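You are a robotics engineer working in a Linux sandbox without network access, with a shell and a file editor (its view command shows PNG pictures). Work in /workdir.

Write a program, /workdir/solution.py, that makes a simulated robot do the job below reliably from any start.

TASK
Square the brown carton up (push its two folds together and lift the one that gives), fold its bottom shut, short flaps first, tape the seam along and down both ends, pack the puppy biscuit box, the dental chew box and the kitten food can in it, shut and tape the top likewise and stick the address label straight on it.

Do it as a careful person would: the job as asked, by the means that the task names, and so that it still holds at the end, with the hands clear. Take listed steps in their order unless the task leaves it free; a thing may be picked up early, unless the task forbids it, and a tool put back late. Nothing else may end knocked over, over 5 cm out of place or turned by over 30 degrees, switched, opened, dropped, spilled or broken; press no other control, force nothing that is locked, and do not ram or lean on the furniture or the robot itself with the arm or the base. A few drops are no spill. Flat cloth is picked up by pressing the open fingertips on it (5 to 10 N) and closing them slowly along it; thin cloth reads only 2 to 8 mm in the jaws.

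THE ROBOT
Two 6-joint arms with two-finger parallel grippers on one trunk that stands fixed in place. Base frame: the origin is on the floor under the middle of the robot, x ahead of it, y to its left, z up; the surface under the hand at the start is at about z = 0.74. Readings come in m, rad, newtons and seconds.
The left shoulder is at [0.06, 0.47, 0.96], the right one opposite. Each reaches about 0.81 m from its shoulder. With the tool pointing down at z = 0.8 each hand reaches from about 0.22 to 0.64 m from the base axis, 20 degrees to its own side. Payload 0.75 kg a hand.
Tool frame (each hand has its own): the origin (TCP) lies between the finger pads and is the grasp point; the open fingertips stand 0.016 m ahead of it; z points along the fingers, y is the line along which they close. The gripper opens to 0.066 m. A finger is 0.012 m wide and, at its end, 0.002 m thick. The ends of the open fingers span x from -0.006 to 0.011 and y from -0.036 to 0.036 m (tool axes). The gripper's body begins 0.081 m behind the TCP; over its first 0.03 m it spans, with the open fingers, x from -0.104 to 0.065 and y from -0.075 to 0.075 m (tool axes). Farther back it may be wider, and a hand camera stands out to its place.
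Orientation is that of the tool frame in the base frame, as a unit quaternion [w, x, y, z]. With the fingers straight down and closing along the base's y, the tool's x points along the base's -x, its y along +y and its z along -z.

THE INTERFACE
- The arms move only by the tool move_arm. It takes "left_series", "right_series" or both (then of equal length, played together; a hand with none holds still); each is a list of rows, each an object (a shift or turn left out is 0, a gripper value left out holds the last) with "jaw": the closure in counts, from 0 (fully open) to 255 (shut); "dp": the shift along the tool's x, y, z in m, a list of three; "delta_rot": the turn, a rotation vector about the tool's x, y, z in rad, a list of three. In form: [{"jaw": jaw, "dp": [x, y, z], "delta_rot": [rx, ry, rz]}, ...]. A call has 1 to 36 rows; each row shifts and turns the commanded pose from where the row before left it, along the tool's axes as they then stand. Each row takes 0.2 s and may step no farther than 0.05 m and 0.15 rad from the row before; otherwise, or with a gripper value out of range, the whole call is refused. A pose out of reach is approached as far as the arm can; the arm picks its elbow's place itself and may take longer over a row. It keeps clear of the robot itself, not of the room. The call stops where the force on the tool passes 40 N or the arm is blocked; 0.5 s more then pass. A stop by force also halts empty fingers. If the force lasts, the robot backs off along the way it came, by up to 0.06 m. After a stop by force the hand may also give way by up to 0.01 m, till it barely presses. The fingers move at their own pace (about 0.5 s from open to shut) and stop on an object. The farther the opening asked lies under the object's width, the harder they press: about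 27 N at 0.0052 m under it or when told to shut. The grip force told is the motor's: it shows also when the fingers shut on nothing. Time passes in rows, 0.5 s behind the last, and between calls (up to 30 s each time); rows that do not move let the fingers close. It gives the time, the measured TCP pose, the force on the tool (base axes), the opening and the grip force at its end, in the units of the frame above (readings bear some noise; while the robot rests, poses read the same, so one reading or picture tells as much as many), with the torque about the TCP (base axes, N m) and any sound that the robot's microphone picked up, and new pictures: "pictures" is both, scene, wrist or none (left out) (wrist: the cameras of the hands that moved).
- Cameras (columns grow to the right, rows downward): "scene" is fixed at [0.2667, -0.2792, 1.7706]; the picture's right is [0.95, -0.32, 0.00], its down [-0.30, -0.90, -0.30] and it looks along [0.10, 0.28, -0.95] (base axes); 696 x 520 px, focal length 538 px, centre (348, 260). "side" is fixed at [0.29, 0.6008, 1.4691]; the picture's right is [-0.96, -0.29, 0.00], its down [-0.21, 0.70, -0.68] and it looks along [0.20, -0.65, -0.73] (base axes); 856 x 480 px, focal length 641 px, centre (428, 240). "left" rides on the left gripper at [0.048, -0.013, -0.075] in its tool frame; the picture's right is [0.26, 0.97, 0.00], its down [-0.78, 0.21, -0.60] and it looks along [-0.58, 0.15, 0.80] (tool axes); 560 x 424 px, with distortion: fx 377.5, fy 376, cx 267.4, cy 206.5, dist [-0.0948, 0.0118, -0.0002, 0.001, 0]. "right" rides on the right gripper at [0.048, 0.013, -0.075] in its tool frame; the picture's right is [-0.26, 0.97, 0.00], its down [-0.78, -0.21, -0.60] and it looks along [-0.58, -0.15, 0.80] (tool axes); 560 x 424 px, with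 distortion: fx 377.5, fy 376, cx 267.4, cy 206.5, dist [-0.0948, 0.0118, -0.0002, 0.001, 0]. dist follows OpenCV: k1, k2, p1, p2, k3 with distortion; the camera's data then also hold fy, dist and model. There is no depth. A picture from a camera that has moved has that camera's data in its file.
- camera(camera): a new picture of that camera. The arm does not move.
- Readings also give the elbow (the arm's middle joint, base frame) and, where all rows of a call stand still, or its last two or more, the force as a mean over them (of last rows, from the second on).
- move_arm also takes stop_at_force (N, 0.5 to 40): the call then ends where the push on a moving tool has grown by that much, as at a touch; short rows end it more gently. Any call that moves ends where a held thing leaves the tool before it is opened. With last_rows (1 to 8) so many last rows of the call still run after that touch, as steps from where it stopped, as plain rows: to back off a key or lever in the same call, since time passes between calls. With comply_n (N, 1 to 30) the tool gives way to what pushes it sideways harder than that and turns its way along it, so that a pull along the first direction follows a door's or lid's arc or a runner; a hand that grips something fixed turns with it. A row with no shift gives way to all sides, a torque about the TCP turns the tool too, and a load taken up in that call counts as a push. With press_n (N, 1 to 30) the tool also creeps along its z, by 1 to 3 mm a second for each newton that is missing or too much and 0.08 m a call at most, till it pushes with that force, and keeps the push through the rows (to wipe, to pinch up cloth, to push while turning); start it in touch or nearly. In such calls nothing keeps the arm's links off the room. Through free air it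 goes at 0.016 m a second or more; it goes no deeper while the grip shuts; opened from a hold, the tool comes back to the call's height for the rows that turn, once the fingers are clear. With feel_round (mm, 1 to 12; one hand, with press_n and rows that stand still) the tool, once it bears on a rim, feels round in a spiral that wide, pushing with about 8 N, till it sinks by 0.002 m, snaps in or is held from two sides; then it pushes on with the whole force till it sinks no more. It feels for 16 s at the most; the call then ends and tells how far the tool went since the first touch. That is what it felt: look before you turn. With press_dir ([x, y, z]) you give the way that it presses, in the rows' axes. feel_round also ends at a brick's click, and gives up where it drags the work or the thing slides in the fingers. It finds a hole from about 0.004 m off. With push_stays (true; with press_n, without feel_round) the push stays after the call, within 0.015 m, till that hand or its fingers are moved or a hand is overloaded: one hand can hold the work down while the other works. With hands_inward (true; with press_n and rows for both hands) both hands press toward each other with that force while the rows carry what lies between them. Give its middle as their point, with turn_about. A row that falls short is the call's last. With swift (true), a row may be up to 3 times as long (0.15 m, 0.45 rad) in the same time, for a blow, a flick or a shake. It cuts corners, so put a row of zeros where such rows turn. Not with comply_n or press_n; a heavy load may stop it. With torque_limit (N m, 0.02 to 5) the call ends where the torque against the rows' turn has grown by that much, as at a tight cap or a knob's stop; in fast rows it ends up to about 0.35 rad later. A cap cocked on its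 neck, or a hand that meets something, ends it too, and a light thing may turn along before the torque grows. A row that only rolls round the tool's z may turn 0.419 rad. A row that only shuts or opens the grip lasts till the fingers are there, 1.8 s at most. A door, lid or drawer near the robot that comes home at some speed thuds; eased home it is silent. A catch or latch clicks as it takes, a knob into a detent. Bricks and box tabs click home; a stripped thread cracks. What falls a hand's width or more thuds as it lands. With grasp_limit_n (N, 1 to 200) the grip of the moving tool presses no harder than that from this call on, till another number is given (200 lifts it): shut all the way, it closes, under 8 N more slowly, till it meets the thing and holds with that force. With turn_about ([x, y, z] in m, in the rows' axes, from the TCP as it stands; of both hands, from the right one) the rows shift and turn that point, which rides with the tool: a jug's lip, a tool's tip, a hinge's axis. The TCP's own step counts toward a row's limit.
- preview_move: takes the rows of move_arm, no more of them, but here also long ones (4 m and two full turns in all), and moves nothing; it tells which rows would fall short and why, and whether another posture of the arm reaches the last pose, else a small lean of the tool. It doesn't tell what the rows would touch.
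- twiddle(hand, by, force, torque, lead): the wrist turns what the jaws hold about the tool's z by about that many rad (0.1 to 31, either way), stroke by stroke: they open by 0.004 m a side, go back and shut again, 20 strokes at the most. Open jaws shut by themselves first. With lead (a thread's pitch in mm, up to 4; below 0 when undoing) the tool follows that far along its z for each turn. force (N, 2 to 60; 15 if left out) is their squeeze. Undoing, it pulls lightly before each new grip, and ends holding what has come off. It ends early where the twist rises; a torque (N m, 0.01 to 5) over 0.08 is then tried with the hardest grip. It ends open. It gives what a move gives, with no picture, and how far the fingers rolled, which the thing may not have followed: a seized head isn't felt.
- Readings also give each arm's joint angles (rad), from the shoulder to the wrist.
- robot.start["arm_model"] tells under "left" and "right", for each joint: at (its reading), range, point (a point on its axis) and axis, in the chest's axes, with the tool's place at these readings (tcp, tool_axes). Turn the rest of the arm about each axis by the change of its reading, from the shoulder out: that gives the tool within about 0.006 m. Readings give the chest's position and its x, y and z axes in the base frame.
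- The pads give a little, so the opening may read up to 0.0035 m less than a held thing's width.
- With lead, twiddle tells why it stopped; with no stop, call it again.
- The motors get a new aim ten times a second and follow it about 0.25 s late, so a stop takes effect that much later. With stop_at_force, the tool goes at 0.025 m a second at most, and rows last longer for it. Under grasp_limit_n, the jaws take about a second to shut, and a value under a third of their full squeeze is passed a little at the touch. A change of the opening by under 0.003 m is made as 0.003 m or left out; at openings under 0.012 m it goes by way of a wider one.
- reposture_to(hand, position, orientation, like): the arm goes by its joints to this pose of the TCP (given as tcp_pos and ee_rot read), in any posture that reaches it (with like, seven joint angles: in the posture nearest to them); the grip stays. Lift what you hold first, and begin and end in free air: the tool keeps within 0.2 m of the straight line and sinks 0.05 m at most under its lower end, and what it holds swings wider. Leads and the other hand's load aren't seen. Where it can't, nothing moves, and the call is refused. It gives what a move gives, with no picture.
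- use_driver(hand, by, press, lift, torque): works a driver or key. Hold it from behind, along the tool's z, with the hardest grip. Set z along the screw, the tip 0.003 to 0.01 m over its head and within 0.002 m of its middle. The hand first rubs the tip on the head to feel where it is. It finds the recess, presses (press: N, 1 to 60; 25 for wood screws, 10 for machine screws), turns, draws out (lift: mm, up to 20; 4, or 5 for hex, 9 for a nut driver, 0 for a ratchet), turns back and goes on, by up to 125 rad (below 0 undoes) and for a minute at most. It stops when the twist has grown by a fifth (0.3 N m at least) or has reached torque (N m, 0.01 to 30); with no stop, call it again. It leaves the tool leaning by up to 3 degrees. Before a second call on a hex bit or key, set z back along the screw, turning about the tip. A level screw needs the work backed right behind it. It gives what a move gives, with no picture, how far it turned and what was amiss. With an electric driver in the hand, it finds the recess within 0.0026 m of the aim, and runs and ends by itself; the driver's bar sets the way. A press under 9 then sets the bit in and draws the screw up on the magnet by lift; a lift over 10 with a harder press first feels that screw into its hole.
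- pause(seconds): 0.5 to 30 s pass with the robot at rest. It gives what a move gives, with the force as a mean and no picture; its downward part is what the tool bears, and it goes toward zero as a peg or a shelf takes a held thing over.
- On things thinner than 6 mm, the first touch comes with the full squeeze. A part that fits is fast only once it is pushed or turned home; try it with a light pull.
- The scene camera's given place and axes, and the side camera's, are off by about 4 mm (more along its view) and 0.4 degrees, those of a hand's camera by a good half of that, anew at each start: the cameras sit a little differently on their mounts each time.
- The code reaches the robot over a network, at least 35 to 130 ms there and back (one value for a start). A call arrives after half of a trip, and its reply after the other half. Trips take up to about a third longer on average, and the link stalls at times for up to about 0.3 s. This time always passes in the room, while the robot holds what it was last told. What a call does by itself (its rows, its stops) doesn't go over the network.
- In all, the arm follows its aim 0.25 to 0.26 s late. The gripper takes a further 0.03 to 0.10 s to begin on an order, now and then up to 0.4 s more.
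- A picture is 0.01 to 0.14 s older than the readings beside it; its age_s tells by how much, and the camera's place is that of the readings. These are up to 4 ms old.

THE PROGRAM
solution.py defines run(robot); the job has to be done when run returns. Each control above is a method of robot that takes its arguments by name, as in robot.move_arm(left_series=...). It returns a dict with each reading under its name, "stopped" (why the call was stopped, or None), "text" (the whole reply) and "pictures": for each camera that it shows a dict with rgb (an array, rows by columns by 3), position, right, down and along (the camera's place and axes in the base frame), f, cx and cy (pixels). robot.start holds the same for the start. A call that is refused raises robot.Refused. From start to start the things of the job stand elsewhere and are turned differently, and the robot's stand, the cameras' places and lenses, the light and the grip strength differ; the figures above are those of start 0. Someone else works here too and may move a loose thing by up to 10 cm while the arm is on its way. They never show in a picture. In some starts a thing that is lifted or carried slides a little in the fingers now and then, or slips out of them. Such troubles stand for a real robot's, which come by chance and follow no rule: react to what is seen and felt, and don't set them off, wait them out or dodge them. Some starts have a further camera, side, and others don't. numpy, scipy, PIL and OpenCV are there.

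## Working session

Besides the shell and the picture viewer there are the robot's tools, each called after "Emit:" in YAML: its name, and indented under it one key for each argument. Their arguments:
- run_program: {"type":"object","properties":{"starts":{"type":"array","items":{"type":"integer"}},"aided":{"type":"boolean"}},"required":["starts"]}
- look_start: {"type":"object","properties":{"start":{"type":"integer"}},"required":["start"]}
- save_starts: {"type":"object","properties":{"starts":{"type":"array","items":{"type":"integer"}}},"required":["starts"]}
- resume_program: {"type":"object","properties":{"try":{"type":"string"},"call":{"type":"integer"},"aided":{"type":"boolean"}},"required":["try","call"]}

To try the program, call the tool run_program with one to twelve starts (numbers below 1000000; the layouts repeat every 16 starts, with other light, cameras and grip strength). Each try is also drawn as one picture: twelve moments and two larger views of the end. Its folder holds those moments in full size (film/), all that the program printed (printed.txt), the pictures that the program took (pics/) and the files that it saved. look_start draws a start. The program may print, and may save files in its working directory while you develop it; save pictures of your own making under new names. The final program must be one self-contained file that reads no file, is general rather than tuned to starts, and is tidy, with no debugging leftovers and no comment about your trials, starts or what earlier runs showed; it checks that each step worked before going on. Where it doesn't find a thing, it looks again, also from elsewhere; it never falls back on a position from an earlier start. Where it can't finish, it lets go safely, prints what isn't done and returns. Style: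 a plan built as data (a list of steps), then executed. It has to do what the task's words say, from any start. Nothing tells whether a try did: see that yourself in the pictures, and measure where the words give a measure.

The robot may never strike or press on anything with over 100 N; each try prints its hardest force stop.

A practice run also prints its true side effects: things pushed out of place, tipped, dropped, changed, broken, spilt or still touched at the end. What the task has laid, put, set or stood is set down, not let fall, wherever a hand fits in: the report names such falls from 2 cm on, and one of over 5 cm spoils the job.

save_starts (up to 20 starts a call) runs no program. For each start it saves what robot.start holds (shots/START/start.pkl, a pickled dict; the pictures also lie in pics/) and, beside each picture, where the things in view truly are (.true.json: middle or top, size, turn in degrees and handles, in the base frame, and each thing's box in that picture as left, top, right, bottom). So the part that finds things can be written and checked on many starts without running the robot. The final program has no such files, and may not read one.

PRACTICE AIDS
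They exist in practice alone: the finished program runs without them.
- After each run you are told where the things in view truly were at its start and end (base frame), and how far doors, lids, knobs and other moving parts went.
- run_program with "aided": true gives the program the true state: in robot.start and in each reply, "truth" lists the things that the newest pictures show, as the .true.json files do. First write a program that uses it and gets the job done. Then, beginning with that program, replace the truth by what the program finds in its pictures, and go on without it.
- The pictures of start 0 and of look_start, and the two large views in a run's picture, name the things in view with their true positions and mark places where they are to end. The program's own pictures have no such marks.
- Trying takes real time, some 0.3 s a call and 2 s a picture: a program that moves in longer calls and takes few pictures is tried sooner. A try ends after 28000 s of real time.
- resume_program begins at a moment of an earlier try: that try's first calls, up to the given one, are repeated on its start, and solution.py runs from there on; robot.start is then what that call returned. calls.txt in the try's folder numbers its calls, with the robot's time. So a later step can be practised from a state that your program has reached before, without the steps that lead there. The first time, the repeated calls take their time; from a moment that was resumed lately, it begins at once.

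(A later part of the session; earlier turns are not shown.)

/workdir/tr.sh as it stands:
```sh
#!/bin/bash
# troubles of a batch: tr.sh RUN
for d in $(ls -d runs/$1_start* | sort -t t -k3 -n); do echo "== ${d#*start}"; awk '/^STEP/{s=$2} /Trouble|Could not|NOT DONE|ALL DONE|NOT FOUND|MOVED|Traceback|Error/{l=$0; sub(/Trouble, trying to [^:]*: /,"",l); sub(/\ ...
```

Emit:
run_program:
  starts: [208,213,215,201,205,211,212,214,210,204,206,202]
  aided: true

```text
start 208: the program ran to its end; ended at 752 s after 294 calls; force stops 0; side effects: none; picture: runs/141_start208/film.png
truly, at the start (base frame, m): brown carton middle [0.46, -0.113, 0.742], turned -90.0 degrees; puppy biscuit box middle [0.445, 0.137, 0.759], turned -86.0 degrees; brown carton inside top [0.415, -0.113, 0.828], turned -90.0 degrees; dental chew box middle [0.316, 0.192, 0.756], turned 68.0 degrees; kitten food can middle [0.369, 0.095, 0.759], turned -88.0 degrees; address label middle [0.575, 0.147, 0.815], turned -90.0 degrees; brown carton left bottom flap middle [0.37, -0.077, 0.749], turned to 0.0 degrees (shut 90.0, open 0.0); brown carton front bottom flap middle [0.366, -0.113, 0.742], turned to 0.0 degrees (shut 90.0, open 0.0); brown carton back bottom flap middle [0.366, -0.282, 0.752], turned to 0.0 degrees (shut 90.0, open 0.0); brown carton left wall middle [0.46, -0.077, 0.749], turned to 2.0 degrees (shut 90.0, open 0.0); orange ball middle [0.327, 0.301, 0.762], turned -90.0 degrees; brown carton back wall middle [0.46, -0.282, 0.752], turned to 178.0 degrees (shut 90.0, open 0.0); blue ball middle [0.389, 0.301, 0.762], turned -90.0 degrees; brown carton left top flap middle [0.55, -0.077, 0.749], turned to 0.0 degrees (shut 90.0, open 0.0);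 brown carton front top flap middle [0.554, -0.113, 0.742], turned to 0.0 degrees (shut 90.0, open 0.0); green ball middle [0.327, 0.363, 0.762], turned -90.0 degrees
truly, at the end (base frame, m): brown carton middle [0.364, -0.209, 0.876], turned -16.0 degrees; puppy biscuit box middle [0.445, 0.137, 0.759], turned -86.0 degrees; brown carton inside top [0.388, -0.126, 0.921], turned -16.0 degrees; dental chew box middle [0.316, 0.192, 0.756], turned 68.0 degrees; kitten food can middle [0.369, 0.095, 0.759], turned -88.0 degrees; address label middle [0.575, 0.147, 0.815], turned -90.0 degrees; brown carton right bottom flap middle [0.464, -0.148, 0.923], turned to 90.0 degrees (shut 90.0, open 0.0); brown carton left bottom flap middle [0.313, -0.103, 0.923], turned to 90.0 degrees (shut 90.0, open 0.0); brown carton right wall middle [0.505, -0.16, 0.876], turned to 89.9 degrees (shut 90.0, open 0.0); brown carton left wall middle [0.272, -0.091, 0.876], turned to 89.9 degrees (shut 90.0, open 0.0); brown carton front bottom flap middle [0.376, -0.168, 0.927], turned to 90.2 degrees (shut 90.0, open 0.0); brown carton back bottom flap middle [0.401, -0.084, 0.927], turned to 90.3 degrees (shut 90.0, open 0.0); brown carton back wall middle [0.413, -0.042, 0.876], turned to 90.1 degrees (shut 90.0, open 0.0); brown carton right top flap middle [0.505, -0.16, 0.787], turned to 0.0 degrees (shut 90.0, open 0.0); brown carton left top flap middle [0.272, -0.091, 0.787], turned to 0.0 degrees (shut 90.0, open 0.0); brown carton front top flap middle [0.364, -0.209, 0.783], turned to -0.1 degrees (shut 90.0, open 0.0)
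truly, parts that move: brown carton left bottom flap turns from 90 (shut) to 0 (open) degrees: 0 at the start, 0 to 137.3 on the way, 90 at the end; brown carton front bottom flap turns from 90 (shut) to 0 (open) degrees: 0 at the start, 0 to 90.3 on the way, 90.2 at the end; brown carton back bottom flap turns from 90 (shut) to 0 (open) degrees: 0 at the start, 0 to 90.3 on the way, 90.3 at the end; brown carton left wall turns from 90 (shut) to 0 (open) degrees: 2 at the start, 2 to 134.2 on the way, 89.9 at the end; brown carton back wall turns from 90 (shut) to 0 (open) degrees: 178 at the start, 45.8 to 178 on the way, 90.1 at the end; brown carton left top flap turns from 90 (shut) to 0 (open) degrees: 0 at the start, 0 to 0 on the way, 0 at the end; brown carton front top flap turns from 90 (shut) to 0 (open) degrees: 0 at the start, -0.5 to 7 on the way, -0.1 at the end; brown carton back top flap turns from 90 (shut) to 0 (open) degrees: 0 at the start, -1.3 to 2.7 on the way, 1.7 at the end

start 213: the program ran to its end; ended at 1067 s after 502 calls; force stops 0; side effects: none; picture: runs/141_start213/film.png
truly, at the start (base frame, m): brown carton middle [0.46, -0.113, 0.742], turned -90.0 degrees; puppy biscuit box middle [0.464, 0.168, 0.759], turned -100.0 degrees; brown carton inside top [0.415, -0.113, 0.828], turned -90.0 degrees; dental chew box middle [0.31, 0.194, 0.756], turned 70.0 degrees; kitten food can middle [0.343, 0.049, 0.759], turned 113.0 degrees; address label middle [0.575, 0.148, 0.815], turned -90.0 degrees; brown carton back bottom flap middle [0.366, -0.282, 0.752], turned to 0.0 degrees (shut 90.0, open 0.0); brown carton back wall middle [0.46, -0.282, 0.752], turned to 178.0 degrees (shut 90.0, open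 0.0); brown carton front bottom flap middle [0.366, -0.113, 0.742], turned to 0.0 degrees (shut 90.0, open 0.0); blue ball middle [0.389, 0.301, 0.762], turned -90.0 degrees; brown carton right bottom flap middle [0.37, -0.318, 0.745], turned to -0.0 degrees (shut 90.0, open 0.0); brown carton left bottom flap middle [0.37, -0.077, 0.749], turned to 0.0 degrees (shut 90.0, open 0.0); thumb nut middle [0.47, 0.271, 0.747], turned -90.0 degrees; orange ball middle [0.327, 0.301, 0.762], turned -90.0 degrees; brown carton left wall middle [0.46, -0.077, 0.749], turned to 2.0 degrees (shut 90.0, open 0.0); pompom teaser middle [0.56, 0.267, 0.778], turned -90.0 degrees
truly, at the end (base frame, m): brown carton middle [0.357, -0.212, 0.792], turned 156.0 degrees; address label middle [0.409, -0.095, 0.845], turned -114.0 degrees; brown carton front top flap middle [0.375, -0.173, 0.843], turned to 90.2 degrees (shut 90.0, open 0.0); brown carton back top flap middle [0.407, -0.092, 0.843], turned to 90.3 degrees (shut 90.0, open 0.0); brown carton right top flap middle [0.319, -0.099, 0.839], turned to 90.0 degrees (shut 90.0, open 0.0); brown carton left top flap middle [0.462, -0.165, 0.839], turned to 90.0 degrees (shut 90.0, open 0.0); brown carton back wall middle [0.425, -0.052, 0.792], turned to 91.3 degrees (shut 90.0, open 0.0); brown carton right wall middle [0.28, -0.082, 0.792], turned to 88.7 degrees (shut 90.0, open 0.0); brown carton left wall middle [0.502, -0.182, 0.792], turned to 88.7 degrees (shut 90.0, open 0.0); label feeder middle [0.601, 0.147, 0.777], turned -90.0 degrees; thumb nut middle [0.47, 0.271, 0.747], turned -90.0 degrees; blue ball middle [0.389, 0.301, 0.762], turned -90.0 degrees; orange ball middle [0.327, 0.301, 0.762], turned -90.0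 degrees
truly, parts that move: brown carton back bottom flap turns from 90 (shut) to 0 (open) degrees: 0 at the start, 0 to 90.3 on the way, 90 at the end; brown carton back wall turns from 90 (shut) to 0 (open) degrees: 178 at the start, 46 to 178 on the way, 91.3 at the end; brown carton front bottom flap turns from 90 (shut) to 0 (open) degrees: 0 at the start, 0 to 90.3 on the way, 90 at the end; brown carton right bottom flap turns from 90 (shut) to 0 (open) degrees: -0 at the start, -0 to 137.2 on the way, 89.7 at the end; brown carton left bottom flap turns from 90 (shut) to 0 (open) degrees: 0 at the start, 0 to 137.9 on the way, 89.7 at the end; brown carton left wall turns from 90 (shut) to 0 (open) degrees: 2 at the start, 2 to 134 on the way, 88.7 at the end; brown carton right wall turns from 90 (shut) to 0 (open) degrees: 2 at the start, 2 to 134 on the way, 88.7 at the end; brown carton right top flap turns from 90 (shut) to 0 (open) degrees: -0 at the start, -0 to 127.8 on the way, 90 at the end

start 215: the program ran to its end; ended at 1075 s after 505 calls; force stops 0; side effects: none; picture: runs/141_start215/film.png
truly, at the start (base frame, m): brown carton middle [0.444, -0.113, 0.742], turned -96.0 degrees; puppy biscuit box middle [0.48, 0.149, 0.759], turned 88.0 degrees; brown carton inside top [0.4, -0.109, 0.828], turned -96.0 degrees; dental chew box middle [0.335, 0.221, 0.756], turned 1.0 degrees; kitten food can middle [0.356, 0.087, 0.759], turned 114.0 degrees; address label middle [0.595, 0.13, 0.815], turned -105.0 degrees; brown carton front bottom flap middle [0.351, -0.104, 0.742], turned to 0.0 degrees (shut 90.0, open 0.0); brown carton left bottom flap middle [0.358, -0.069, 0.749], turned to 0.0 degrees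 (shut 90.0, open 0.0); brown carton back bottom flap middle [0.335, -0.273, 0.752], turned to 0.0 degrees (shut 90.0, open 0.0); brown carton left wall middle [0.448, -0.078, 0.749], turned to 2.0 degrees (shut 90.0, open 0.0); brown carton back wall middle [0.428, -0.282, 0.752], turned to 178.0 degrees (shut 90.0, open 0.0); brown carton right bottom flap middle [0.335, -0.308, 0.745], turned to -0.0 degrees (shut 90.0, open 0.0); blue ball middle [0.389, 0.301, 0.762], turned -90.0 degrees; orange ball middle [0.327, 0.301, 0.762], turned -90.0 degrees; brown carton right wall middle [0.425, -0.317, 0.745], turned to 2.0 degrees (shut 90.0, open 0.0); thumb nut middle [0.47, 0.271, 0.747], turned -90.0 degrees
truly, at the end (base frame, m): brown carton middle [0.353, -0.21, 0.792], turned 155.0 degrees; address label middle [0.402, -0.082, 0.845], turned -113.0 degrees; brown carton front top flap middle [0.371, -0.171, 0.843], turned to 90.1 degrees (shut 90.0, open 0.0); brown carton back top flap middle [0.404, -0.09, 0.843], turned to 90.3 degrees (shut 90.0, open 0.0); brown carton right top flap middle [0.317, -0.097, 0.839], turned to 90.0 degrees (shut 90.0, open 0.0); brown carton left top flap middle [0.459, -0.164, 0.839], turned to 90.0 degrees (shut 90.0, open 0.0); brown carton back wall middle [0.422, -0.051, 0.792], turned to 91.3 degrees (shut 90.0, open 0.0); brown carton right wall middle [0.277, -0.08, 0.792], turned to 88.7 degrees (shut 90.0, open 0.0); brown carton left wall middle [0.499, -0.181, 0.792], turned to 88.7 degrees (shut 90.0, open 0.0); label feeder middle [0.62, 0.123, 0.777], turned -105.0 degrees; thumb nut middle [0.47, 0.271, 0.747], turned -90.0 degrees; blue ball middle [0.389, 0.301, 0.762], turned -90.0 degrees; orange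 ball middle [0.327, 0.301, 0.762], turned -90.0 degrees; pompom teaser middle [0.56, 0.267, 0.778], turned -90.0 degrees
truly, parts that move: brown carton front bottom flap turns from 90 (shut) to 0 (open) degrees: 0 at the start, 0 to 90.3 on the way, 90 at the end; brown carton left bottom flap turns from 90 (shut) to 0 (open) degrees: 0 at the start, 0 to 137.3 on the way, 89.7 at the end; brown carton back bottom flap turns from 90 (shut) to 0 (open) degrees: 0 at the start, 0 to 90.3 on the way, 90 at the end; brown carton left wall turns from 90 (shut) to 0 (open) degrees: 2 at the start, 2 to 135 on the way, 88.7 at the end; brown carton back wall turns from 90 (shut) to 0 (open) degrees: 178 at the start, 45 to 178 on the way, 91.3 at the end; brown carton right bottom flap turns from 90 (shut) to 0 (open) degrees: -0 at the start, -0 to 137.5 on the way, 89.7 at the end; brown carton right wall turns from 90 (shut) to 0 (open) degrees: 2 at the start, 2 to 135 on the way, 88.7 at the end; brown carton right top flap turns from 90 (shut) to 0 (open) degrees: -0 at the start, -0 to 127.8 on the way, 90 at the end

start 201: the program ran to its end; ended at 1150 s after 571 calls; force stops 0; side effects: none; picture: runs/141_start201/film.png
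truly, at the start (base frame, m): brown carton middle [0.423, -0.127, 0.742], turned -87.0 degrees; puppy biscuit box middle [0.477, 0.121, 0.759], turned 15.0 degrees; brown carton inside top [0.379, -0.129, 0.828], turned -87.0 degrees; dental chew box middle [0.33, 0.197, 0.756], turned -179.0 degrees; kitten food can middle [0.342, 0.096, 0.759], turned 113.0 degrees; address label middle [0.601, 0.118, 0.815], turned -100.0 degrees; blue ball middle [0.389, 0.301, 0.762], turned -90.0 degrees; orange ball middle [0.327, 0.301, 0.762], turned -90.0 degrees; thumb nut middle [0.47, 0.271, 0.747], turned -90.0 degrees; brown carton left bottom flap middle [0.332, -0.096, 0.749], turned to 0.0 degrees (shut 90.0, open 0.0); brown carton front bottom flap middle [0.329, -0.131, 0.742], turned to 0.0 degrees (shut 90.0, open 0.0); ball stand middle [0.358, 0.333, 0.744], turned -90.0 degrees; pompom teaser middle [0.56, 0.267, 0.778], turned -90.0 degrees; yellow ball middle [0.389, 0.363, 0.762], turned -90.0 degrees; green ball middle [0.327, 0.363, 0.762], turned -90.0 degrees; brown carton left wall middle [0.421, -0.092, 0.749], turned to 2.0 degrees (shut 90.0, open 0.0)
truly, at the end (base frame, m): brown carton middle [0.36, -0.214, 0.792], turned 156.0 degrees; address label middle [0.402, -0.085, 0.845], turned -114.0 degrees; brown carton front top flap middle [0.377, -0.175, 0.843], turned to 90.1 degrees (shut 90.0, open 0.0); brown carton back top flap middle [0.409, -0.093, 0.843], turned to 90.3 degrees (shut 90.0, open 0.0); brown carton right top flap middle [0.322, -0.102, 0.839], turned to 90.0 degrees (shut 90.0, open 0.0); brown carton left top flap middle [0.465, -0.167, 0.839], turned to 90.0 degrees (shut 90.0, open 0.0); brown carton back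 wall middle [0.427, -0.054, 0.792], turned to 91.3 degrees (shut 90.0, open 0.0); brown carton right wall middle [0.282, -0.085, 0.792], turned to 88.7 degrees (shut 90.0, open 0.0); brown carton left wall middle [0.505, -0.183, 0.792], turned to 88.7 degrees (shut 90.0, open 0.0); label feeder middle [0.627, 0.114, 0.777], turned -100.0 degrees; thumb nut middle [0.47, 0.271, 0.747], turned -90.0 degrees; blue ball middle [0.389, 0.301, 0.762], turned -90.0 degrees; orange ball middle [0.327, 0.301, 0.762], turned -90.0 degrees; pompom teaser middle [0.56, 0.267, 0.778], turned -90.0 degrees
truly, parts that move: brown carton left bottom flap turns from 90 (shut) to 0 (open) degrees: 0 at the start, -0.1 to 137.4 on the way, 89.7 at the end; brown carton front bottom flap turns from 90 (shut) to 0 (open) degrees: 0 at the start, 0 to 90.3 on the way, 90 at the end; brown carton left wall turns from 90 (shut) to 0 (open) degrees: 2 at the start, 2 to 134.3 on the way, 88.7 at the end; brown carton back bottom flap turns from 90 (shut) to 0 (open) degrees: 0 at the start, -0.5 to 90.3 on the way, 90 at the end; brown carton back wall turns from 90 (shut) to 0 (open) degrees: 178 at the start, 45.7 to 178 on the way, 91.3 at the end; brown carton back top flap turns from 90 (shut) to 0 (open) degrees: 0 at the start, -0.4 to 90.3 on the way, 90.3 at the end; brown carton right bottom flap turns from 90 (shut) to 0 (open) degrees: -0 at the start, -0 to 137.4 on the way, 89.7 at the end; brown carton right wall turns from 90 (shut) to 0 (open) degrees: 2 at the start, 2 to 134.3 on the way, 88.7 at the end

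start 205: the program ran to its end; ended at 1065 s after 513 calls; force stops 0; side effects: none; picture: runs/141_start205/film.png
truly, at the start (base frame, m): brown carton middle [0.404, -0.143, 0.742], turned -89.0 degrees; puppy biscuit box middle [0.454, 0.124, 0.759], turned 76.0 degrees; brown carton inside top [0.359, -0.144, 0.828], turned -89.0 degrees; dental chew box middle [0.379, 0.229, 0.756], turned 4.0 degrees; kitten food can middle [0.322, 0.077, 0.759], turned -58.0 degrees; address label middle [0.564, 0.118, 0.815], turned -97.0 degrees; brown carton left wall middle [0.404, -0.108, 0.749], turned to 2.0 degrees (shut 90.0, open 0.0); brown carton left bottom flap middle [0.314, -0.109, 0.749], turned to 0.0 degrees (shut 90.0, open 0.0); brown carton front bottom flap middle [0.31, -0.144, 0.742], turned to 0.0 degrees (shut 90.0, open 0.0); brown carton left top flap middle [0.494, -0.107, 0.749], turned to 0.0 degrees (shut 90.0, open 0.0); brown carton back wall middle [0.406, -0.313, 0.752], turned to 178.0 degrees (shut 90.0, open 0.0); brown carton front top flap middle [0.498, -0.142, 0.742], turned to 0.0 degrees (shut 90.0, open 0.0); brown carton back bottom flap middle [0.312, -0.314, 0.752], turned to 0.0 degrees (shut 90.0, open 0.0); brown carton back top flap middle [0.5, -0.312, 0.752], turned to 0.0 degrees (shut 90.0, open 0.0); orange ball middle [0.327, 0.301, 0.762], turned -90.0 degrees; blue ball middle [0.389, 0.301, 0.762], turned -90.0 degrees
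truly, at the end (base frame, m): brown carton middle [0.374, -0.208, 0.792], turned 157.0 degrees; address label middle [0.424, -0.089, 0.845], turned -113.0 degrees; brown carton front top flap middle [0.391, -0.169, 0.843], turned to 90.2 degrees (shut 90.0, open 0.0); brown carton back top flap middle [0.423, -0.087, 0.843], turned to 90.3 degrees (shut 90.0, open 0.0); brown carton right top flap middle [0.335, -0.096, 0.839], turned to 90.0 degrees (shut 90.0, open 0.0); brown carton left top flap middle [0.479, -0.16, 0.839], turned to 90.0 degrees (shut 90.0, open 0.0); brown carton back wall middle [0.44, -0.048, 0.792], turned to 91.0 degrees (shut 90.0, open 0.0); brown carton right wall middle [0.295, -0.08, 0.792], turned to 89.0 degrees (shut 90.0, open 0.0); brown carton left wall middle [0.519, -0.176, 0.792], turned to 89.0 degrees (shut 90.0, open 0.0); label feeder middle [0.59, 0.115, 0.777], turned -97.0 degrees; thumb nut middle [0.47, 0.27, 0.747], turned -90.0 degrees; blue ball middle [0.389, 0.301, 0.762], turned -90.0 degrees; orange ball middle [0.327, 0.301, 0.762], turned -90.0 degrees; pompom teaser middle [0.56, 0.267, 0.778], turned -90.0 degrees
truly, parts that move: brown carton left wall turns from 90 (shut) to 0 (open) degrees: 2 at the start, 2 to 134.3 on the way, 89 at the end; brown carton left bottom flap turns from 90 (shut) to 0 (open) degrees: 0 at the start, 0 to 137.8 on the way, 89.7 at the end; brown carton front bottom flap turns from 90 (shut) to 0 (open) degrees: 0 at the start, 0 to 90.3 on the way, 90 at the end; brown carton left top flap turns from 90 (shut) to 0 (open) degrees: 0 at the start, 0 to 130.4 on the way, 90 at the end; brown carton back wall turns from 90 (shut) to 0 (open) degrees: 178 at the start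, 45.7 to 178 on the way, 91 at the end; brown carton front top flap turns from 90 (shut) to 0 (open) degrees: 0 at the start, -0.4 to 90.3 on the way, 90.2 at the end; brown carton back bottom flap turns from 90 (shut) to 0 (open) degrees: 0 at the start, 0 to 90.3 on the way, 90 at the end; brown carton back top flap turns from 90 (shut) to 0 (open) degrees: 0 at the start, -0.8 to 90.3 on the way, 90.3 at the end

start 211: the program ran to its end; ended at 1372 s after 624 calls; force stops 0; side effects: none; picture: runs/141_start211/film.png
truly, at the start (base frame, m): brown carton middle [0.373, -0.189, 0.742], turned -88.0 degrees; puppy biscuit box middle [0.408, 0.07, 0.759], turned -117.0 degrees; brown carton inside top [0.328, -0.191, 0.828], turned -88.0 degrees; dental chew box middle [0.319, 0.175, 0.756], turned -173.0 degrees; kitten food can middle [0.293, 0.07, 0.759], turned -81.0 degrees; address label middle [0.544, 0.124, 0.815], turned -95.0 degrees; brown carton back top flap middle [0.474, -0.355, 0.752], turned to 0.0 degrees (shut 90.0, open 0.0); brown carton back wall middle [0.38, -0.359, 0.752], turned to 178.0 degrees (shut 90.0, open 0.0); blue ball middle [0.339, 0.251, 0.762], turned -90.0 degrees; orange ball middle [0.277, 0.251, 0.762], turned -90.0 degrees; thumb nut middle [0.42, 0.221, 0.747], turned -90.0 degrees; brown carton front top flap middle [0.466, -0.185, 0.742], turned to 0.0 degrees (shut 90.0, open 0.0); brown carton left top flap middle [0.461, -0.15, 0.749], turned to 0.0 degrees (shut 90.0, open 0.0); pompom teaser middle [0.51, 0.217, 0.778], turned -90.0 degrees; ball stand middle [0.308, 0.283, 0.744], turned -90.0 degrees; brown carton left wall middle [0.371, -0.154, 0.749], turned to 2.0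 degrees (shut 90.0, open 0.0)
truly, at the end (base frame, m): brown carton middle [0.353, -0.192, 0.792], turned 150.0 degrees; address label middle [0.414, -0.075, 0.845], turned -120.0 degrees; brown carton front top flap middle [0.374, -0.155, 0.843], turned to 90.1 degrees (shut 90.0, open 0.0); brown carton back top flap middle [0.415, -0.078, 0.843], turned to 90.3 degrees (shut 90.0, open 0.0); brown carton right top flap middle [0.327, -0.076, 0.839], turned to 90.0 degrees (shut 90.0, open 0.0); brown carton left top flap middle [0.462, -0.156, 0.839], turned to 90.0 degrees (shut 90.0, open 0.0); brown carton back wall middle [0.437, -0.04, 0.792], turned to 91.2 degrees (shut 90.0, open 0.0); brown carton right wall middle [0.289, -0.055, 0.792], turned to 88.8 degrees (shut 90.0, open 0.0); brown carton left wall middle [0.5, -0.177, 0.792], turned to 88.8 degrees (shut 90.0, open 0.0); label feeder middle [0.57, 0.121, 0.777], turned -95.0 degrees; pompom teaser middle [0.51, 0.217, 0.778], turned -90.0 degrees; thumb nut middle [0.42, 0.221, 0.747], turned -90.0 degrees; blue ball middle [0.339, 0.251, 0.762], turned -90.0 degrees; orange ball middle [0.277, 0.251, 0.762], turned -90.0 degrees; ball stand middle [0.308, 0.283, 0.744], turned -90.0 degrees; yellow ball middle [0.339, 0.313, 0.762], turned -90.0 degrees
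truly, parts that move: brown carton back top flap turns from 90 (shut) to 0 (open) degrees: 0 at the start, -1.1 to 90.3 on the way, 90.3 at the end; brown carton back wall turns from 90 (shut) to 0 (open) degrees: 178 at the start, 47.3 to 178 on the way, 91.2 at the end; brown carton front top flap turns from 90 (shut) to 0 (open) degrees: 0 at the start, -0.9 to 90.3 on the way, 90.1 at the end; brown carton left top flap turns from 90 (shut) to 0 (open) degrees: 0 at the start, 0 to 131.2 on the way, 90 at the end; brown carton left wall turns from 90 (shut) to 0 (open) degrees: 2 at the start, 2 to 132.7 on the way, 88.8 at the end; brown carton right bottom flap turns from 90 (shut) to 0 (open) degrees: -0 at the start, -0 to 136.9 on the way, 89.7 at the end; brown carton back bottom flap turns from 90 (shut) to 0 (open) degrees: 0 at the start, 0 to 90.3 on the way, 90 at the end; brown carton left bottom flap turns from 90 (shut) to 0 (open) degrees: 0 at the start, 0 to 136.9 on the way, 89.7 at the end

start 212: the program ran to its end; ended at 1290 s after 613 calls; force stops 0; side effects: none; picture: runs/141_start212/film.png
truly, at the start (base frame, m): brown carton middle [0.493, -0.005, 0.742], turned -84.0 degrees; puppy biscuit box middle [0.467, 0.215, 0.759], turned -90.0 degrees; brown carton inside top [0.449, -0.009, 0.828], turned -84.0 degrees; dental chew box middle [0.362, 0.3, 0.756], turned -76.0 degrees; kitten food can middle [0.325, 0.179, 0.759], turned -85.0 degrees; address label middle [0.555, 0.2, 0.815], turned -87.0 degrees; brown carton left bottom flap middle [0.4, 0.021, 0.749], turned to 0.0 degrees (shut 90.0, open 0.0); brown carton front bottom flap middle [0.4, -0.014, 0.742], turned to 0.0 degrees (shut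 90.0, open 0.0); pompom teaser middle [0.56, 0.367, 0.778], turned -90.0 degrees; thumb nut middle [0.47, 0.371, 0.747], turned -90.0 degrees; blue ball middle [0.389, 0.401, 0.762], turned -90.0 degrees; yellow ball middle [0.389, 0.463, 0.762], turned -90.0 degrees; orange ball middle [0.327, 0.401, 0.762], turned -90.0 degrees; label feeder middle [0.581, 0.202, 0.777], turned -87.0 degrees; brown carton back bottom flap middle [0.418, -0.183, 0.752], turned to 0.0 degrees (shut 90.0, open 0.0); ball stand middle [0.358, 0.433, 0.744], turned -90.0 degrees
truly, at the end (base frame, m): brown carton middle [0.373, -0.206, 0.792], turned 156.0 degrees; address label middle [0.421, -0.082, 0.845], turned -114.0 degrees; brown carton front top flap middle [0.391, -0.166, 0.843], turned to 90.0 degrees (shut 90.0, open 0.0); brown carton back top flap middle [0.425, -0.086, 0.843], turned to 90.3 degrees (shut 90.0, open 0.0); brown carton right top flap middle [0.336, -0.094, 0.839], turned to 90.0 degrees (shut 90.0, open 0.0); brown carton left top flap middle [0.48, -0.159, 0.839], turned to 90.0 degrees (shut 90.0, open 0.0); brown carton back wall middle [0.442, -0.046, 0.792], turned to 90.7 degrees (shut 90.0, open 0.0); brown carton right wall middle [0.297, -0.076, 0.792], turned to 89.3 degrees (shut 90.0, open 0.0); brown carton left wall middle [0.519, -0.176, 0.792], turned to 89.3 degrees (shut 90.0, open 0.0); red tape gun middle [0.462, -0.38, 0.769], turned 27.0 degrees; label feeder middle [0.581, 0.202, 0.777], turned -87.0 degrees
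truly, parts that move: brown carton left bottom flap turns from 90 (shut) to 0 (open) degrees: 0 at the start, 0 to 128.3 on the way, 89.7 at the end; brown carton front bottom flap turns from 90 (shut) to 0 (open) degrees: 0 at the start, 0 to 90.3 on the way, 90 at the end; brown carton back bottom flap turns from 90 (shut) to 0 (open) degrees: 0 at the start, 0 to 90.3 on the way, 90 at the end; brown carton left wall turns from 90 (shut) to 0 (open) degrees: 2 at the start, 2 to 134.6 on the way, 89.3 at the end; brown carton right wall turns from 90 (shut) to 0 (open) degrees: 2 at the start, 2 to 134.6 on the way, 89.3 at the end; brown carton right bottom flap turns from 90 (shut) to 0 (open) degrees: -0 at the start, -0 to 128.7 on the way, 89.7 at the end; brown carton back wall turns from 90 (shut) to 0 (open) degrees: 178 at the start, 45.4 to 178 on the way, 90.7 at the end; brown carton back top flap turns from 90 (shut) to 0 (open) degrees: 0 at the start, -0.2 to 90.3 on the way, 90.3 at the end

start 214: the program ran to its end; ended at 1070 s after 499 calls; force stops 0; side effects: none; picture: runs/141_start214/film.png
truly, at the start (base frame, m): brown carton middle [0.372, -0.172, 0.742], turned -92.0 degrees; puppy biscuit box middle [0.402, 0.034, 0.759], turned -146.0 degrees; brown carton inside top [0.327, -0.17, 0.828], turned -92.0 degrees; dental chew box middle [0.351, 0.153, 0.756], turned 117.0 degrees; kitten food can middle [0.289, 0.048, 0.759], turned -75.0 degrees; address label middle [0.529, 0.062, 0.815], turned -82.0 degrees; brown carton left wall middle [0.373, -0.137, 0.749], turned to 2.0 degrees (shut 90.0, open 0.0); brown carton left bottom flap middle [0.283, -0.133, 0.749], turned to 0.0 degrees (shut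 90.0, open 0.0); brown carton front bottom flap middle [0.278, -0.168, 0.742], turned to 0.0 degrees (shut 90.0, open 0.0); brown carton left top flap middle [0.463, -0.14, 0.749], turned to 0.0 degrees (shut 90.0, open 0.0); brown carton front top flap middle [0.466, -0.175, 0.742], turned to 0.0 degrees (shut 90.0, open 0.0); brown carton back wall middle [0.366, -0.341, 0.752], turned to 178.0 degrees (shut 90.0, open 0.0); blue ball middle [0.339, 0.251, 0.762], turned -90.0 degrees; orange ball middle [0.277, 0.251, 0.762], turned -90.0 degrees; thumb nut middle [0.42, 0.221, 0.747], turned -90.0 degrees; brown carton back bottom flap middle [0.272, -0.338, 0.752], turned to 0.0 degrees (shut 90.0, open 0.0)
truly, at the end (base frame, m): brown carton middle [0.337, -0.209, 0.792], turned 152.0 degrees; address label middle [0.391, -0.093, 0.845], turned -118.0 degrees; brown carton front top flap middle [0.357, -0.171, 0.843], turned to 90.1 degrees (shut 90.0, open 0.0); brown carton back top flap middle [0.396, -0.093, 0.843], turned to 90.3 degrees (shut 90.0, open 0.0); brown carton right top flap middle [0.307, -0.095, 0.839], turned to 90.0 degrees (shut 90.0, open 0.0); brown carton left top flap middle [0.446, -0.169, 0.839], turned to 90.0 degrees (shut 90.0, open 0.0); brown carton back wall middle [0.416, -0.055, 0.792], turned to 91.0 degrees (shut 90.0, open 0.0); brown carton right wall middle [0.269, -0.075, 0.792], turned to 89.0 degrees (shut 90.0, open 0.0); brown carton left wall middle [0.484, -0.189, 0.792], turned to 89.0 degrees (shut 90.0, open 0.0); label feeder middle [0.555, 0.065, 0.777], turned -82.0 degrees; thumb nut middle [0.42, 0.221, 0.747], turned -90.0 degrees; pompom teaser middle [0.51, 0.217, 0.778], turned -90.0 degrees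; blue ball middle [0.339, 0.251, 0.762], turned -90.0 degrees; orange ball middle [0.277, 0.251, 0.762], turned -90.0 degrees; carton leaflet middle [0.747, -0.028, 0.873], turned -89.0 degrees; ball stand middle [0.308, 0.283, 0.744], turned -90.0 degrees
truly, parts that move: brown carton left wall turns from 90 (shut) to 0 (open) degrees: 2 at the start, 2 to 133.2 on the way, 89 at the end; brown carton left bottom flap turns from 90 (shut) to 0 (open) degrees: 0 at the start, 0 to 137.8 on the way, 89.7 at the end; brown carton front bottom flap turns from 90 (shut) to 0 (open) degrees: 0 at the start, -0.1 to 90.3 on the way, 90 at the end; brown carton left top flap turns from 90 (shut) to 0 (open) degrees: 0 at the start, 0 to 131.4 on the way, 90 at the end; brown carton front top flap turns from 90 (shut) to 0 (open) degrees: 0 at the start, -0.3 to 90.3 on the way, 90.1 at the end; brown carton back wall turns from 90 (shut) to 0 (open) degrees: 178 at the start, 46.8 to 178 on the way, 91 at the end; brown carton back bottom flap turns from 90 (shut) to 0 (open) degrees: 0 at the start, 0 to 90.3 on the way, 90 at the end; brown carton right wall turns from 90 (shut) to 0 (open) degrees: 2 at the start, 2 to 133.2 on the way, 89 at the end

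start 210: the program ran to its end; ended at 1154 s after 561 calls; force stops 0; side effects: none; picture: runs/141_start210/film.png
truly, at the start (base frame, m): brown carton middle [0.412, -0.149, 0.742], turned -92.0 degrees; puppy biscuit box middle [0.422, 0.121, 0.759], turned 24.0 degrees; brown carton inside top [0.368, -0.148, 0.828], turned -92.0 degrees; dental chew box middle [0.388, 0.031, 0.756], turned -9.0 degrees; kitten food can middle [0.287, 0.036, 0.759], turned -108.0 degrees; address label middle [0.535, 0.052, 0.815], turned -94.0 degrees; blue ball middle [0.339, 0.251, 0.762], turned -90.0 degrees; orange ball middle [0.277, 0.251, 0.762], turned -90.0 degrees; brown carton left bottom flap middle [0.323, -0.111, 0.749], turned to 0.0 degrees (shut 90.0, open 0.0); thumb nut middle [0.42, 0.22, 0.747], turned -90.0 degrees; brown carton front bottom flap middle [0.319, -0.146, 0.742], turned to 0.0 degrees (shut 90.0, open 0.0); brown carton left wall middle [0.413, -0.114, 0.749], turned to 2.0 degrees (shut 90.0, open 0.0); ball stand middle [0.308, 0.282, 0.744], turned -90.0 degrees; yellow ball middle [0.339, 0.313, 0.762], turned -90.0 degrees; green ball middle [0.277, 0.313, 0.762], turned -90.0 degrees; pompom teaser middle [0.51, 0.217, 0.778], turned -90.0 degrees
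truly, at the end (base frame, m): brown carton middle [0.342, -0.183, 0.792], turned 149.0 degrees; address label middle [0.405, -0.073, 0.845], turned -120.0 degrees; brown carton front top flap middle [0.364, -0.146, 0.843], turned to 90.1 degrees (shut 90.0, open 0.0); brown carton back top flap middle [0.407, -0.069, 0.843], turned to 90.3 degrees (shut 90.0, open 0.0); brown carton right top flap middle [0.318, -0.067, 0.839], turned to 90.0 degrees (shut 90.0, open 0.0); brown carton left top flap middle [0.453, -0.148, 0.839], turned to 90.0 degrees (shut 90.0, open 0.0); brown carton back wall middle [0.429, -0.032, 0.792], turned to 90.7 degrees (shut 90.0, open 0.0); brown carton right wall middle [0.281, -0.045, 0.792], turned to 89.3 degrees (shut 90.0, open 0.0); brown carton left wall middle [0.49, -0.17, 0.792], turned to 89.3 degrees (shut 90.0, open 0.0); brown carton front bottom flap middle [0.364, -0.146, 0.742], turned to 90.0 degrees (shut 90.0, open 0.0); label feeder middle [0.561, 0.051, 0.777], turned -94.0 degrees; pompom teaser middle [0.51, 0.217, 0.778], turned -90.0 degrees; thumb nut middle [0.42, 0.22, 0.747], turned -90.0 degrees; blue ball middle [0.339, 0.251, 0.762], turned -90.0 degrees; orange ball middle [0.277, 0.251, 0.762], turned -90.0 degrees; ball stand middle [0.308, 0.282, 0.744], turned -90.0 degrees
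truly, parts that move: brown carton left bottom flap turns from 90 (shut) to 0 (open) degrees: 0 at the start, 0 to 137.2 on the way, 89.7 at the end; brown carton front bottom flap turns from 90 (shut) to 0 (open) degrees: 0 at the start, -0.1 to 90.3 on the way, 90 at the end; brown carton left wall turns from 90 (shut) to 0 (open) degrees: 2 at the start, 2 to 131.9 on the way, 89.3 at the end; brown carton right wall turns from 90 (shut) to 0 (open) degrees: 2 at the start, 2 to 131.9 on the way, 89.3 at the end; brown carton right bottom flap turns from 90 (shut) to 0 (open) degrees: -0 at the start, -0 to 137.2 on the way, 89.7 at the end; brown carton back top flap turns from 90 (shut) to 0 (open) degrees: 0 at the start, -0.8 to 90.3 on the way, 90.3 at the end; brown carton back wall turns from 90 (shut) to 0 (open) degrees: 178 at the start, 48.1 to 178 on the way, 90.7 at the end; brown carton right top flap turns from 90 (shut) to 0 (open) degrees: -0 at the start, -0 to 127.8 on the way, 90 at the end

start 204: the program ran to its end; ended at 1122 s after 540 calls; force stops 0; side effects: none; picture: runs/141_start204/film.png
truly, at the start (base frame, m): brown carton middle [0.435, -0.103, 0.742], turned -69.0 degrees; puppy biscuit box middle [0.431, 0.142, 0.759], turned 103.0 degrees; brown carton inside top [0.393, -0.119, 0.828], turned -69.0 degrees; dental chew box middle [0.334, 0.251, 0.756], turned -136.0 degrees; kitten food can middle [0.282, 0.023, 0.759], turned -78.0 degrees; address label middle [0.536, 0.151, 0.815], turned -85.0 degrees; brown carton left bottom flap middle [0.338, -0.102, 0.749], turned to 0.0 degrees (shut 90.0, open 0.0); brown carton front bottom flap middle [0.347, -0.137, 0.742], turned to 0.0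 degrees (shut 90.0, open 0.0); brown carton left wall middle [0.422, -0.07, 0.749], turned to 2.0 degrees (shut 90.0, open 0.0); blue ball middle [0.339, 0.351, 0.762], turned -90.0 degrees; thumb nut middle [0.42, 0.32, 0.747], turned -90.0 degrees; orange ball middle [0.277, 0.351, 0.762], turned -90.0 degrees; pompom teaser middle [0.51, 0.317, 0.778], turned -90.0 degrees; label feeder middle [0.562, 0.154, 0.777], turned -85.0 degrees; brown carton left top flap middle [0.507, -0.039, 0.749], turned to 0.0 degrees (shut 90.0, open 0.0); yellow ball middle [0.339, 0.413, 0.762], turned -90.0 degrees
truly, at the end (base frame, m): brown carton middle [0.342, -0.188, 0.792], turned 148.0 degrees; address label middle [0.409, -0.079, 0.845], turned -122.0 degrees; brown carton front top flap middle [0.365, -0.151, 0.843], turned to 90.1 degrees (shut 90.0, open 0.0); brown carton back top flap middle [0.409, -0.076, 0.843], turned to 90.3 degrees (shut 90.0, open 0.0); brown carton right top flap middle [0.321, -0.072, 0.839], turned to 90.0 degrees (shut 90.0, open 0.0); brown carton left top flap middle [0.453, -0.156, 0.839], turned to 90.0 degrees (shut 90.0, open 0.0); brown carton back wall middle [0.432, -0.04, 0.792], turned to 90.8 degrees (shut 90.0, open 0.0); brown carton right wall middle [0.284, -0.049, 0.792], turned to 89.2 degrees (shut 90.0, open 0.0); brown carton left wall middle [0.49, -0.179, 0.792], turned to 89.2 degrees (shut 90.0, open 0.0); brown carton front bottom flap middle [0.365, -0.151, 0.742], turned to 90.0 degrees (shut 90.0, open 0.0); label feeder middle [0.562, 0.154, 0.777], turned -85.0 degrees; pompom teaser middle [0.51, 0.317, 0.778], turned -90.0 degrees; thumb nut middle [0.42, 0.32, 0.747], turned -90.0 degrees; red tape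 gun middle [0.448, -0.483, 0.769], turned 9.0 degrees
truly, parts that move: brown carton left bottom flap turns from 90 (shut) to 0 (open) degrees: 0 at the start, 0 to 137.7 on the way, 89.7 at the end; brown carton front bottom flap turns from 90 (shut) to 0 (open) degrees: 0 at the start, 0 to 90.3 on the way, 90 at the end; brown carton left wall turns from 90 (shut) to 0 (open) degrees: 2 at the start, 2 to 133.1 on the way, 89.2 at the end; brown carton left top flap turns from 90 (shut) to 0 (open) degrees: 0 at the start, 0 to 129.9 on the way, 90 at the end; brown carton right bottom flap turns from 90 (shut) to 0 (open) degrees: -0 at the start, -0 to 137.5 on the way, 89.7 at the end; brown carton back bottom flap turns from 90 (shut) to 0 (open) degrees: 0 at the start, 0 to 90.3 on the way, 90 at the end; brown carton back wall turns from 90 (shut) to 0 (open) degrees: 178 at the start, 46.9 to 178 on the way, 90.8 at the end; brown carton back top flap turns from 90 (shut) to 0 (open) degrees: 0 at the start, -1.1 to 90.3 on the way, 90.3 at the end

start 206: the program ran to its end; ended at 1175 s after 565 calls; force stops 0; side effects: none; picture: runs/141_start206/film.png
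truly, at the start (base frame, m): brown carton middle [0.454, -0.135, 0.742], turned -78.0 degrees; puppy biscuit box middle [0.427, 0.101, 0.759], turned 179.0 degrees; brown carton inside top [0.411, -0.145, 0.828], turned -78.0 degrees; dental chew box middle [0.403, 0.199, 0.756], turned 12.0 degrees; kitten food can middle [0.319, 0.054, 0.759], turned 163.0 degrees; address label middle [0.594, 0.129, 0.815], turned -90.0 degrees; brown carton back bottom flap middle [0.399, -0.321, 0.752], turned to 0.0 degrees (shut 90.0, open 0.0); brown carton back wall middle [0.491, -0.301, 0.752], turned to 178.0 degrees (shut 90.0, open 0.0); brown carton front bottom flap middle [0.363, -0.155, 0.742], turned to 0.0 degrees (shut 90.0, open 0.0); brown carton left bottom flap middle [0.359, -0.12, 0.749], turned to 0.0 degrees (shut 90.0, open 0.0); brown carton right bottom flap middle [0.41, -0.355, 0.745], turned to -0.0 degrees (shut 90.0, open 0.0); brown carton left wall middle [0.447, -0.101, 0.749], turned to 2.0 degrees (shut 90.0, open 0.0); brown carton right wall middle [0.498, -0.336, 0.745], turned to 2.0 degrees (shut 90.0, open 0.0); brown carton back top flap middle [0.582, -0.281, 0.752], turned to 0.0 degrees (shut 90.0, open 0.0); brown carton front top flap middle [0.546, -0.115, 0.742], turned to 0.0 degrees (shut 90.0, open 0.0); brown carton left top flap middle [0.535, -0.082, 0.749], turned to 0.0 degrees (shut 90.0, open 0.0)
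truly, at the end (base frame, m): brown carton middle [0.378, -0.208, 0.792], turned 158.0 degrees; address label middle [0.42, -0.083, 0.845], turned -111.0 degrees; brown carton front top flap middle [0.394, -0.168, 0.843], turned to 90.1 degrees (shut 90.0, open 0.0); brown carton back top flap middle [0.424, -0.085, 0.843], turned to 90.3 degrees (shut 90.0, open 0.0); brown carton right top flap middle [0.336, -0.097, 0.839], turned to 90.0 degrees (shut 90.0, open 0.0); brown carton left top flap middle [0.482, -0.157, 0.839], turned to 90.0 degrees (shut 90.0, open 0.0); brown carton back wall middle [0.44, -0.045, 0.792], turned to 91.2 degrees (shut 90.0, open 0.0); brown carton right wall middle [0.296, -0.081, 0.792], turned to 88.8 degrees (shut 90.0, open 0.0); brown carton left wall middle [0.522, -0.172, 0.792], turned to 88.8 degrees (shut 90.0, open 0.0); label feeder middle [0.62, 0.129, 0.777], turned -90.0 degrees; thumb nut middle [0.47, 0.27, 0.747], turned -90.0 degrees; blue ball middle [0.389, 0.301, 0.762], turned -90.0 degrees; orange ball middle [0.327, 0.301, 0.762], turned -90.0 degrees; pompom teaser middle [0.56, 0.267, 0.778], turned -90.0 degrees
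truly, parts that move: brown carton back bottom flap turns from 90 (shut) to 0 (open) degrees: 0 at the start, 0 to 90.3 on the way, 90 at the end; brown carton back wall turns from 90 (shut) to 0 (open) degrees: 178 at the start, 45.9 to 178 on the way, 91.2 at the end; brown carton front bottom flap turns from 90 (shut) to 0 (open) degrees: 0 at the start, 0 to 90.3 on the way, 90.1 at the end; brown carton left bottom flap turns from 90 (shut) to 0 (open) degrees: 0 at the start, 0 to 137.5 on the way, 89.7 at the end; brown carton right bottom flap turns from 90 (shut) to 0 (open) degrees: -0 at the start, -0 to 137.1 on the way, 89.7 at the end; brown carton left wall turns from 90 (shut) to 0 (open) degrees: 2 at the start, 2 to 134.1 on the way, 88.8 at the end; brown carton right wall turns from 90 (shut) to 0 (open) degrees: 2 at the start, 2 to 134.1 on the way, 88.8 at the end; brown carton back top flap turns from 90 (shut) to 0 (open) degrees: 0 at the start, -0.1 to 90.3 on the way, 90.3 at the end

start 202: the program ran to its end; ended at 1248 s after 565 calls; force stops 0; side effects: none; picture: runs/141_start202/film.png
truly, at the start (base frame, m): brown carton middle [0.441, -0.136, 0.742], turned -93.0 degrees; puppy biscuit box middle [0.417, 0.115, 0.759], turned 126.0 degrees; brown carton inside top [0.396, -0.133, 0.828], turned -93.0 degrees; dental chew box middle [0.303, 0.148, 0.756], turned 15.0 degrees; kitten food can middle [0.295, 0.04, 0.759], turned -127.0 degrees; address label middle [0.534, 0.087, 0.815], turned -106.0 degrees; brown carton back bottom flap middle [0.337, -0.3, 0.752], turned to 0.0 degrees (shut 90.0, open 0.0); brown carton front bottom flap middle [0.347, -0.13, 0.742], turned to 0.0 degrees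 (shut 90.0, open 0.0); brown carton back wall middle [0.431, -0.305, 0.752], turned to 178.0 degrees (shut 90.0, open 0.0); brown carton left bottom flap middle [0.353, -0.096, 0.749], turned to 0.0 degrees (shut 90.0, open 0.0); brown carton left wall middle [0.443, -0.101, 0.749], turned to 2.0 degrees (shut 90.0, open 0.0); brown carton right bottom flap middle [0.339, -0.335, 0.745], turned to -0.0 degrees (shut 90.0, open 0.0); brown carton right wall middle [0.429, -0.341, 0.745], turned to 2.0 degrees (shut 90.0, open 0.0); orange ball middle [0.277, 0.251, 0.762], turned -90.0 degrees; brown carton back top flap middle [0.525, -0.311, 0.752], turned to 0.0 degrees (shut 90.0, open 0.0); blue ball middle [0.339, 0.251, 0.762], turned -90.0 degrees
truly, at the end (base frame, m): brown carton middle [0.335, -0.189, 0.792], turned 161.0 degrees; address label middle [0.534, 0.087, 0.815], turned -106.0 degrees; brown carton right top flap middle [0.287, -0.08, 0.839], turned to 90.0 degrees (shut 90.0, open 0.0); brown carton front top flap middle [0.349, -0.148, 0.843], turned to 90.3 degrees (shut 90.0, open 0.0); brown carton back top flap middle [0.373, -0.064, 0.843], turned to 90.3 degrees (shut 90.0, open 0.0); brown carton right wall middle [0.245, -0.067, 0.792], turned to 88.7 degrees (shut 90.0, open 0.0); brown carton back wall middle [0.387, -0.023, 0.792], turned to 91.3 degrees (shut 90.0, open 0.0); brown carton left top flap middle [0.435, -0.132, 0.839], turned to 90.0 degrees (shut 90.0, open 0.0); brown carton front bottom flap middle [0.349, -0.148, 0.742], turned to 90.0 degrees (shut 90.0, open 0.0); brown carton left wall middle [0.476, -0.145, 0.792], turned to 88.7 degrees (shut 90.0, open 0.0); orange ball middle [0.277, 0.251, 0.762],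 turned -90.0 degrees; blue ball middle [0.339, 0.251, 0.762], turned -90.0 degrees; thumb nut middle [0.42, 0.22, 0.747], turned -90.0 degrees; ball stand middle [0.308, 0.282, 0.744], turned -90.0 degrees; label feeder middle [0.559, 0.08, 0.777], turned -106.0 degrees; green ball middle [0.277, 0.313, 0.762], turned -90.0 degrees
truly, parts that move: brown carton back bottom flap turns from 90 (shut) to 0 (open) degrees: 0 at the start, 0 to 90.3 on the way, 90 at the end; brown carton front bottom flap turns from 90 (shut) to 0 (open) degrees: 0 at the start, 0 to 90.3 on the way, 90 at the end; brown carton back wall turns from 90 (shut) to 0 (open) degrees: 178 at the start, 46.7 to 178 on the way, 91.3 at the end; brown carton left bottom flap turns from 90 (shut) to 0 (open) degrees: 0 at the start, 0 to 137.3 on the way, 89.7 at the end; brown carton left wall turns from 90 (shut) to 0 (open) degrees: 2 at the start, 2 to 133.3 on the way, 88.7 at the end; brown carton right bottom flap turns from 90 (shut) to 0 (open) degrees: -0 at the start, -0 to 137.5 on the way, 89.7 at the end; brown carton right wall turns from 90 (shut) to 0 (open) degrees: 2 at the start, 2 to 133.3 on the way, 88.7 at the end; brown carton back top flap turns from 90 (shut) to 0 (open) degrees: 0 at the start, -0.9 to 90.3 on the way, 90.3 at the end
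```

```bash
cd /workdir; ./tr.sh 141 | cut -c1-220
```

```text
== 201
  1:19 a move was stopped (stopped in row 3 (right hand): the arm was blocked; the commanded pose is now the mea
  1:36 a move was stopped (stopped in row 4 (right hand): the arm was blocked; the commanded pose is now the mea
  9:267    MOVED [374] kitten food can [334,-45,759]->[389,-91,759]
  9:273 the right hand has no proper hold of the kitten food can.
  14:404 ALL DONE
  checks 1x3 9x1
== 202
  10:250    MOVED [360] puppy biscuit box [398,-288,766]->[329,-169,768]
  10:251    MOVED [360] dental chew box [436,-196,763]->[422,-204,764]
  10:252    MOVED [360] kitten food can [354,-204,766]->[413,-123,767]
  12:315 the tape does not stick to the carton.
  12:358 the tape does not stick to the carton.
  12:406 a move was stopped (out of reach).
  12:420 NOT DONE tape the top
  checks 1x1 12x3
== 204
  7:158    MOVED [228] puppy biscuit box [433,141,759]->[398,139,759]
  8:219 a move was stopped (stopped in row 5 (right hand): the held thing left the tool; the commanded pose is no
  14:375 ALL DONE
  checks 1x1 8x1
== 205
  7:152    MOVED [220] puppy biscuit box [456,122,759]->[421,124,759]
  14:361 ALL DONE
  checks 1x1
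== 206
  1:20    MOVED [42] puppy biscuit box [427,101,759]->[365,122,759]
  1:24    MOVED [45] puppy biscuit box [365,121,759]->[336,140,759]
  1:33    MOVED [55] kitten food can [320,52,759]->[306,74,759]
  14:380 the robot refused a move (it found no way there; nothing moved).
  14:398 ALL DONE
  checks 1x1 14x1
== 208
  5:208 NOT DONE tape the bottom
  checks 1x1 5x3
== 210
  1:16    MOVED [36] dental chew box [390,29,756]->[368,44,756]
  1:26 a fingertip slipped off the carton's fold.
  1:42 a fingertip slipped off the carton's fold.
  7:196 a move was stopped (stopped in row 5 (left hand): the held thing left the tool; the commanded pose is now
  14:400 ALL DONE
  checks 1x3 7x1
== 211
  14:448 ALL DONE
  checks 1x1 12x2
== 212
  7:162 the arms have no room for passing over.
  7:177    MOVED [254] puppy biscuit box [457,213,759]->[432,197,759]
  14:387 a move was stopped (stopped in row 8 (right hand): the arm was blocked (hand on the other arm); the comma
  14:405 a move was stopped (stopped in row 8 (right hand): the arm was blocked (hand on the other arm); the comma
  14:423 ALL DONE
  checks 1x1 7x1 14x2
== 213
  10:255    MOVED [363] puppy biscuit box [416,-287,766]->[327,-173,767]
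  14:353 ALL DONE
  checks 1x1
== 214
  1:16    MOVED [36] puppy biscuit box [404,32,758]->[393,58,759]
  11:268    MOVED [378] puppy biscuit box [388,-171,766]->[360,-177,768]
  11:270    MOVED [378] kitten food can [452,-101,766]->[362,-82,767]
  14:350 ALL DONE
  checks 1x1
== 215
  10:255    MOVED [364] puppy biscuit box [403,-286,766]->[337,-166,767]
  10:256    MOVED [364] kitten food can [354,-201,766]->[422,-117,767]
  14:352 ALL DONE
  checks 1x1
```

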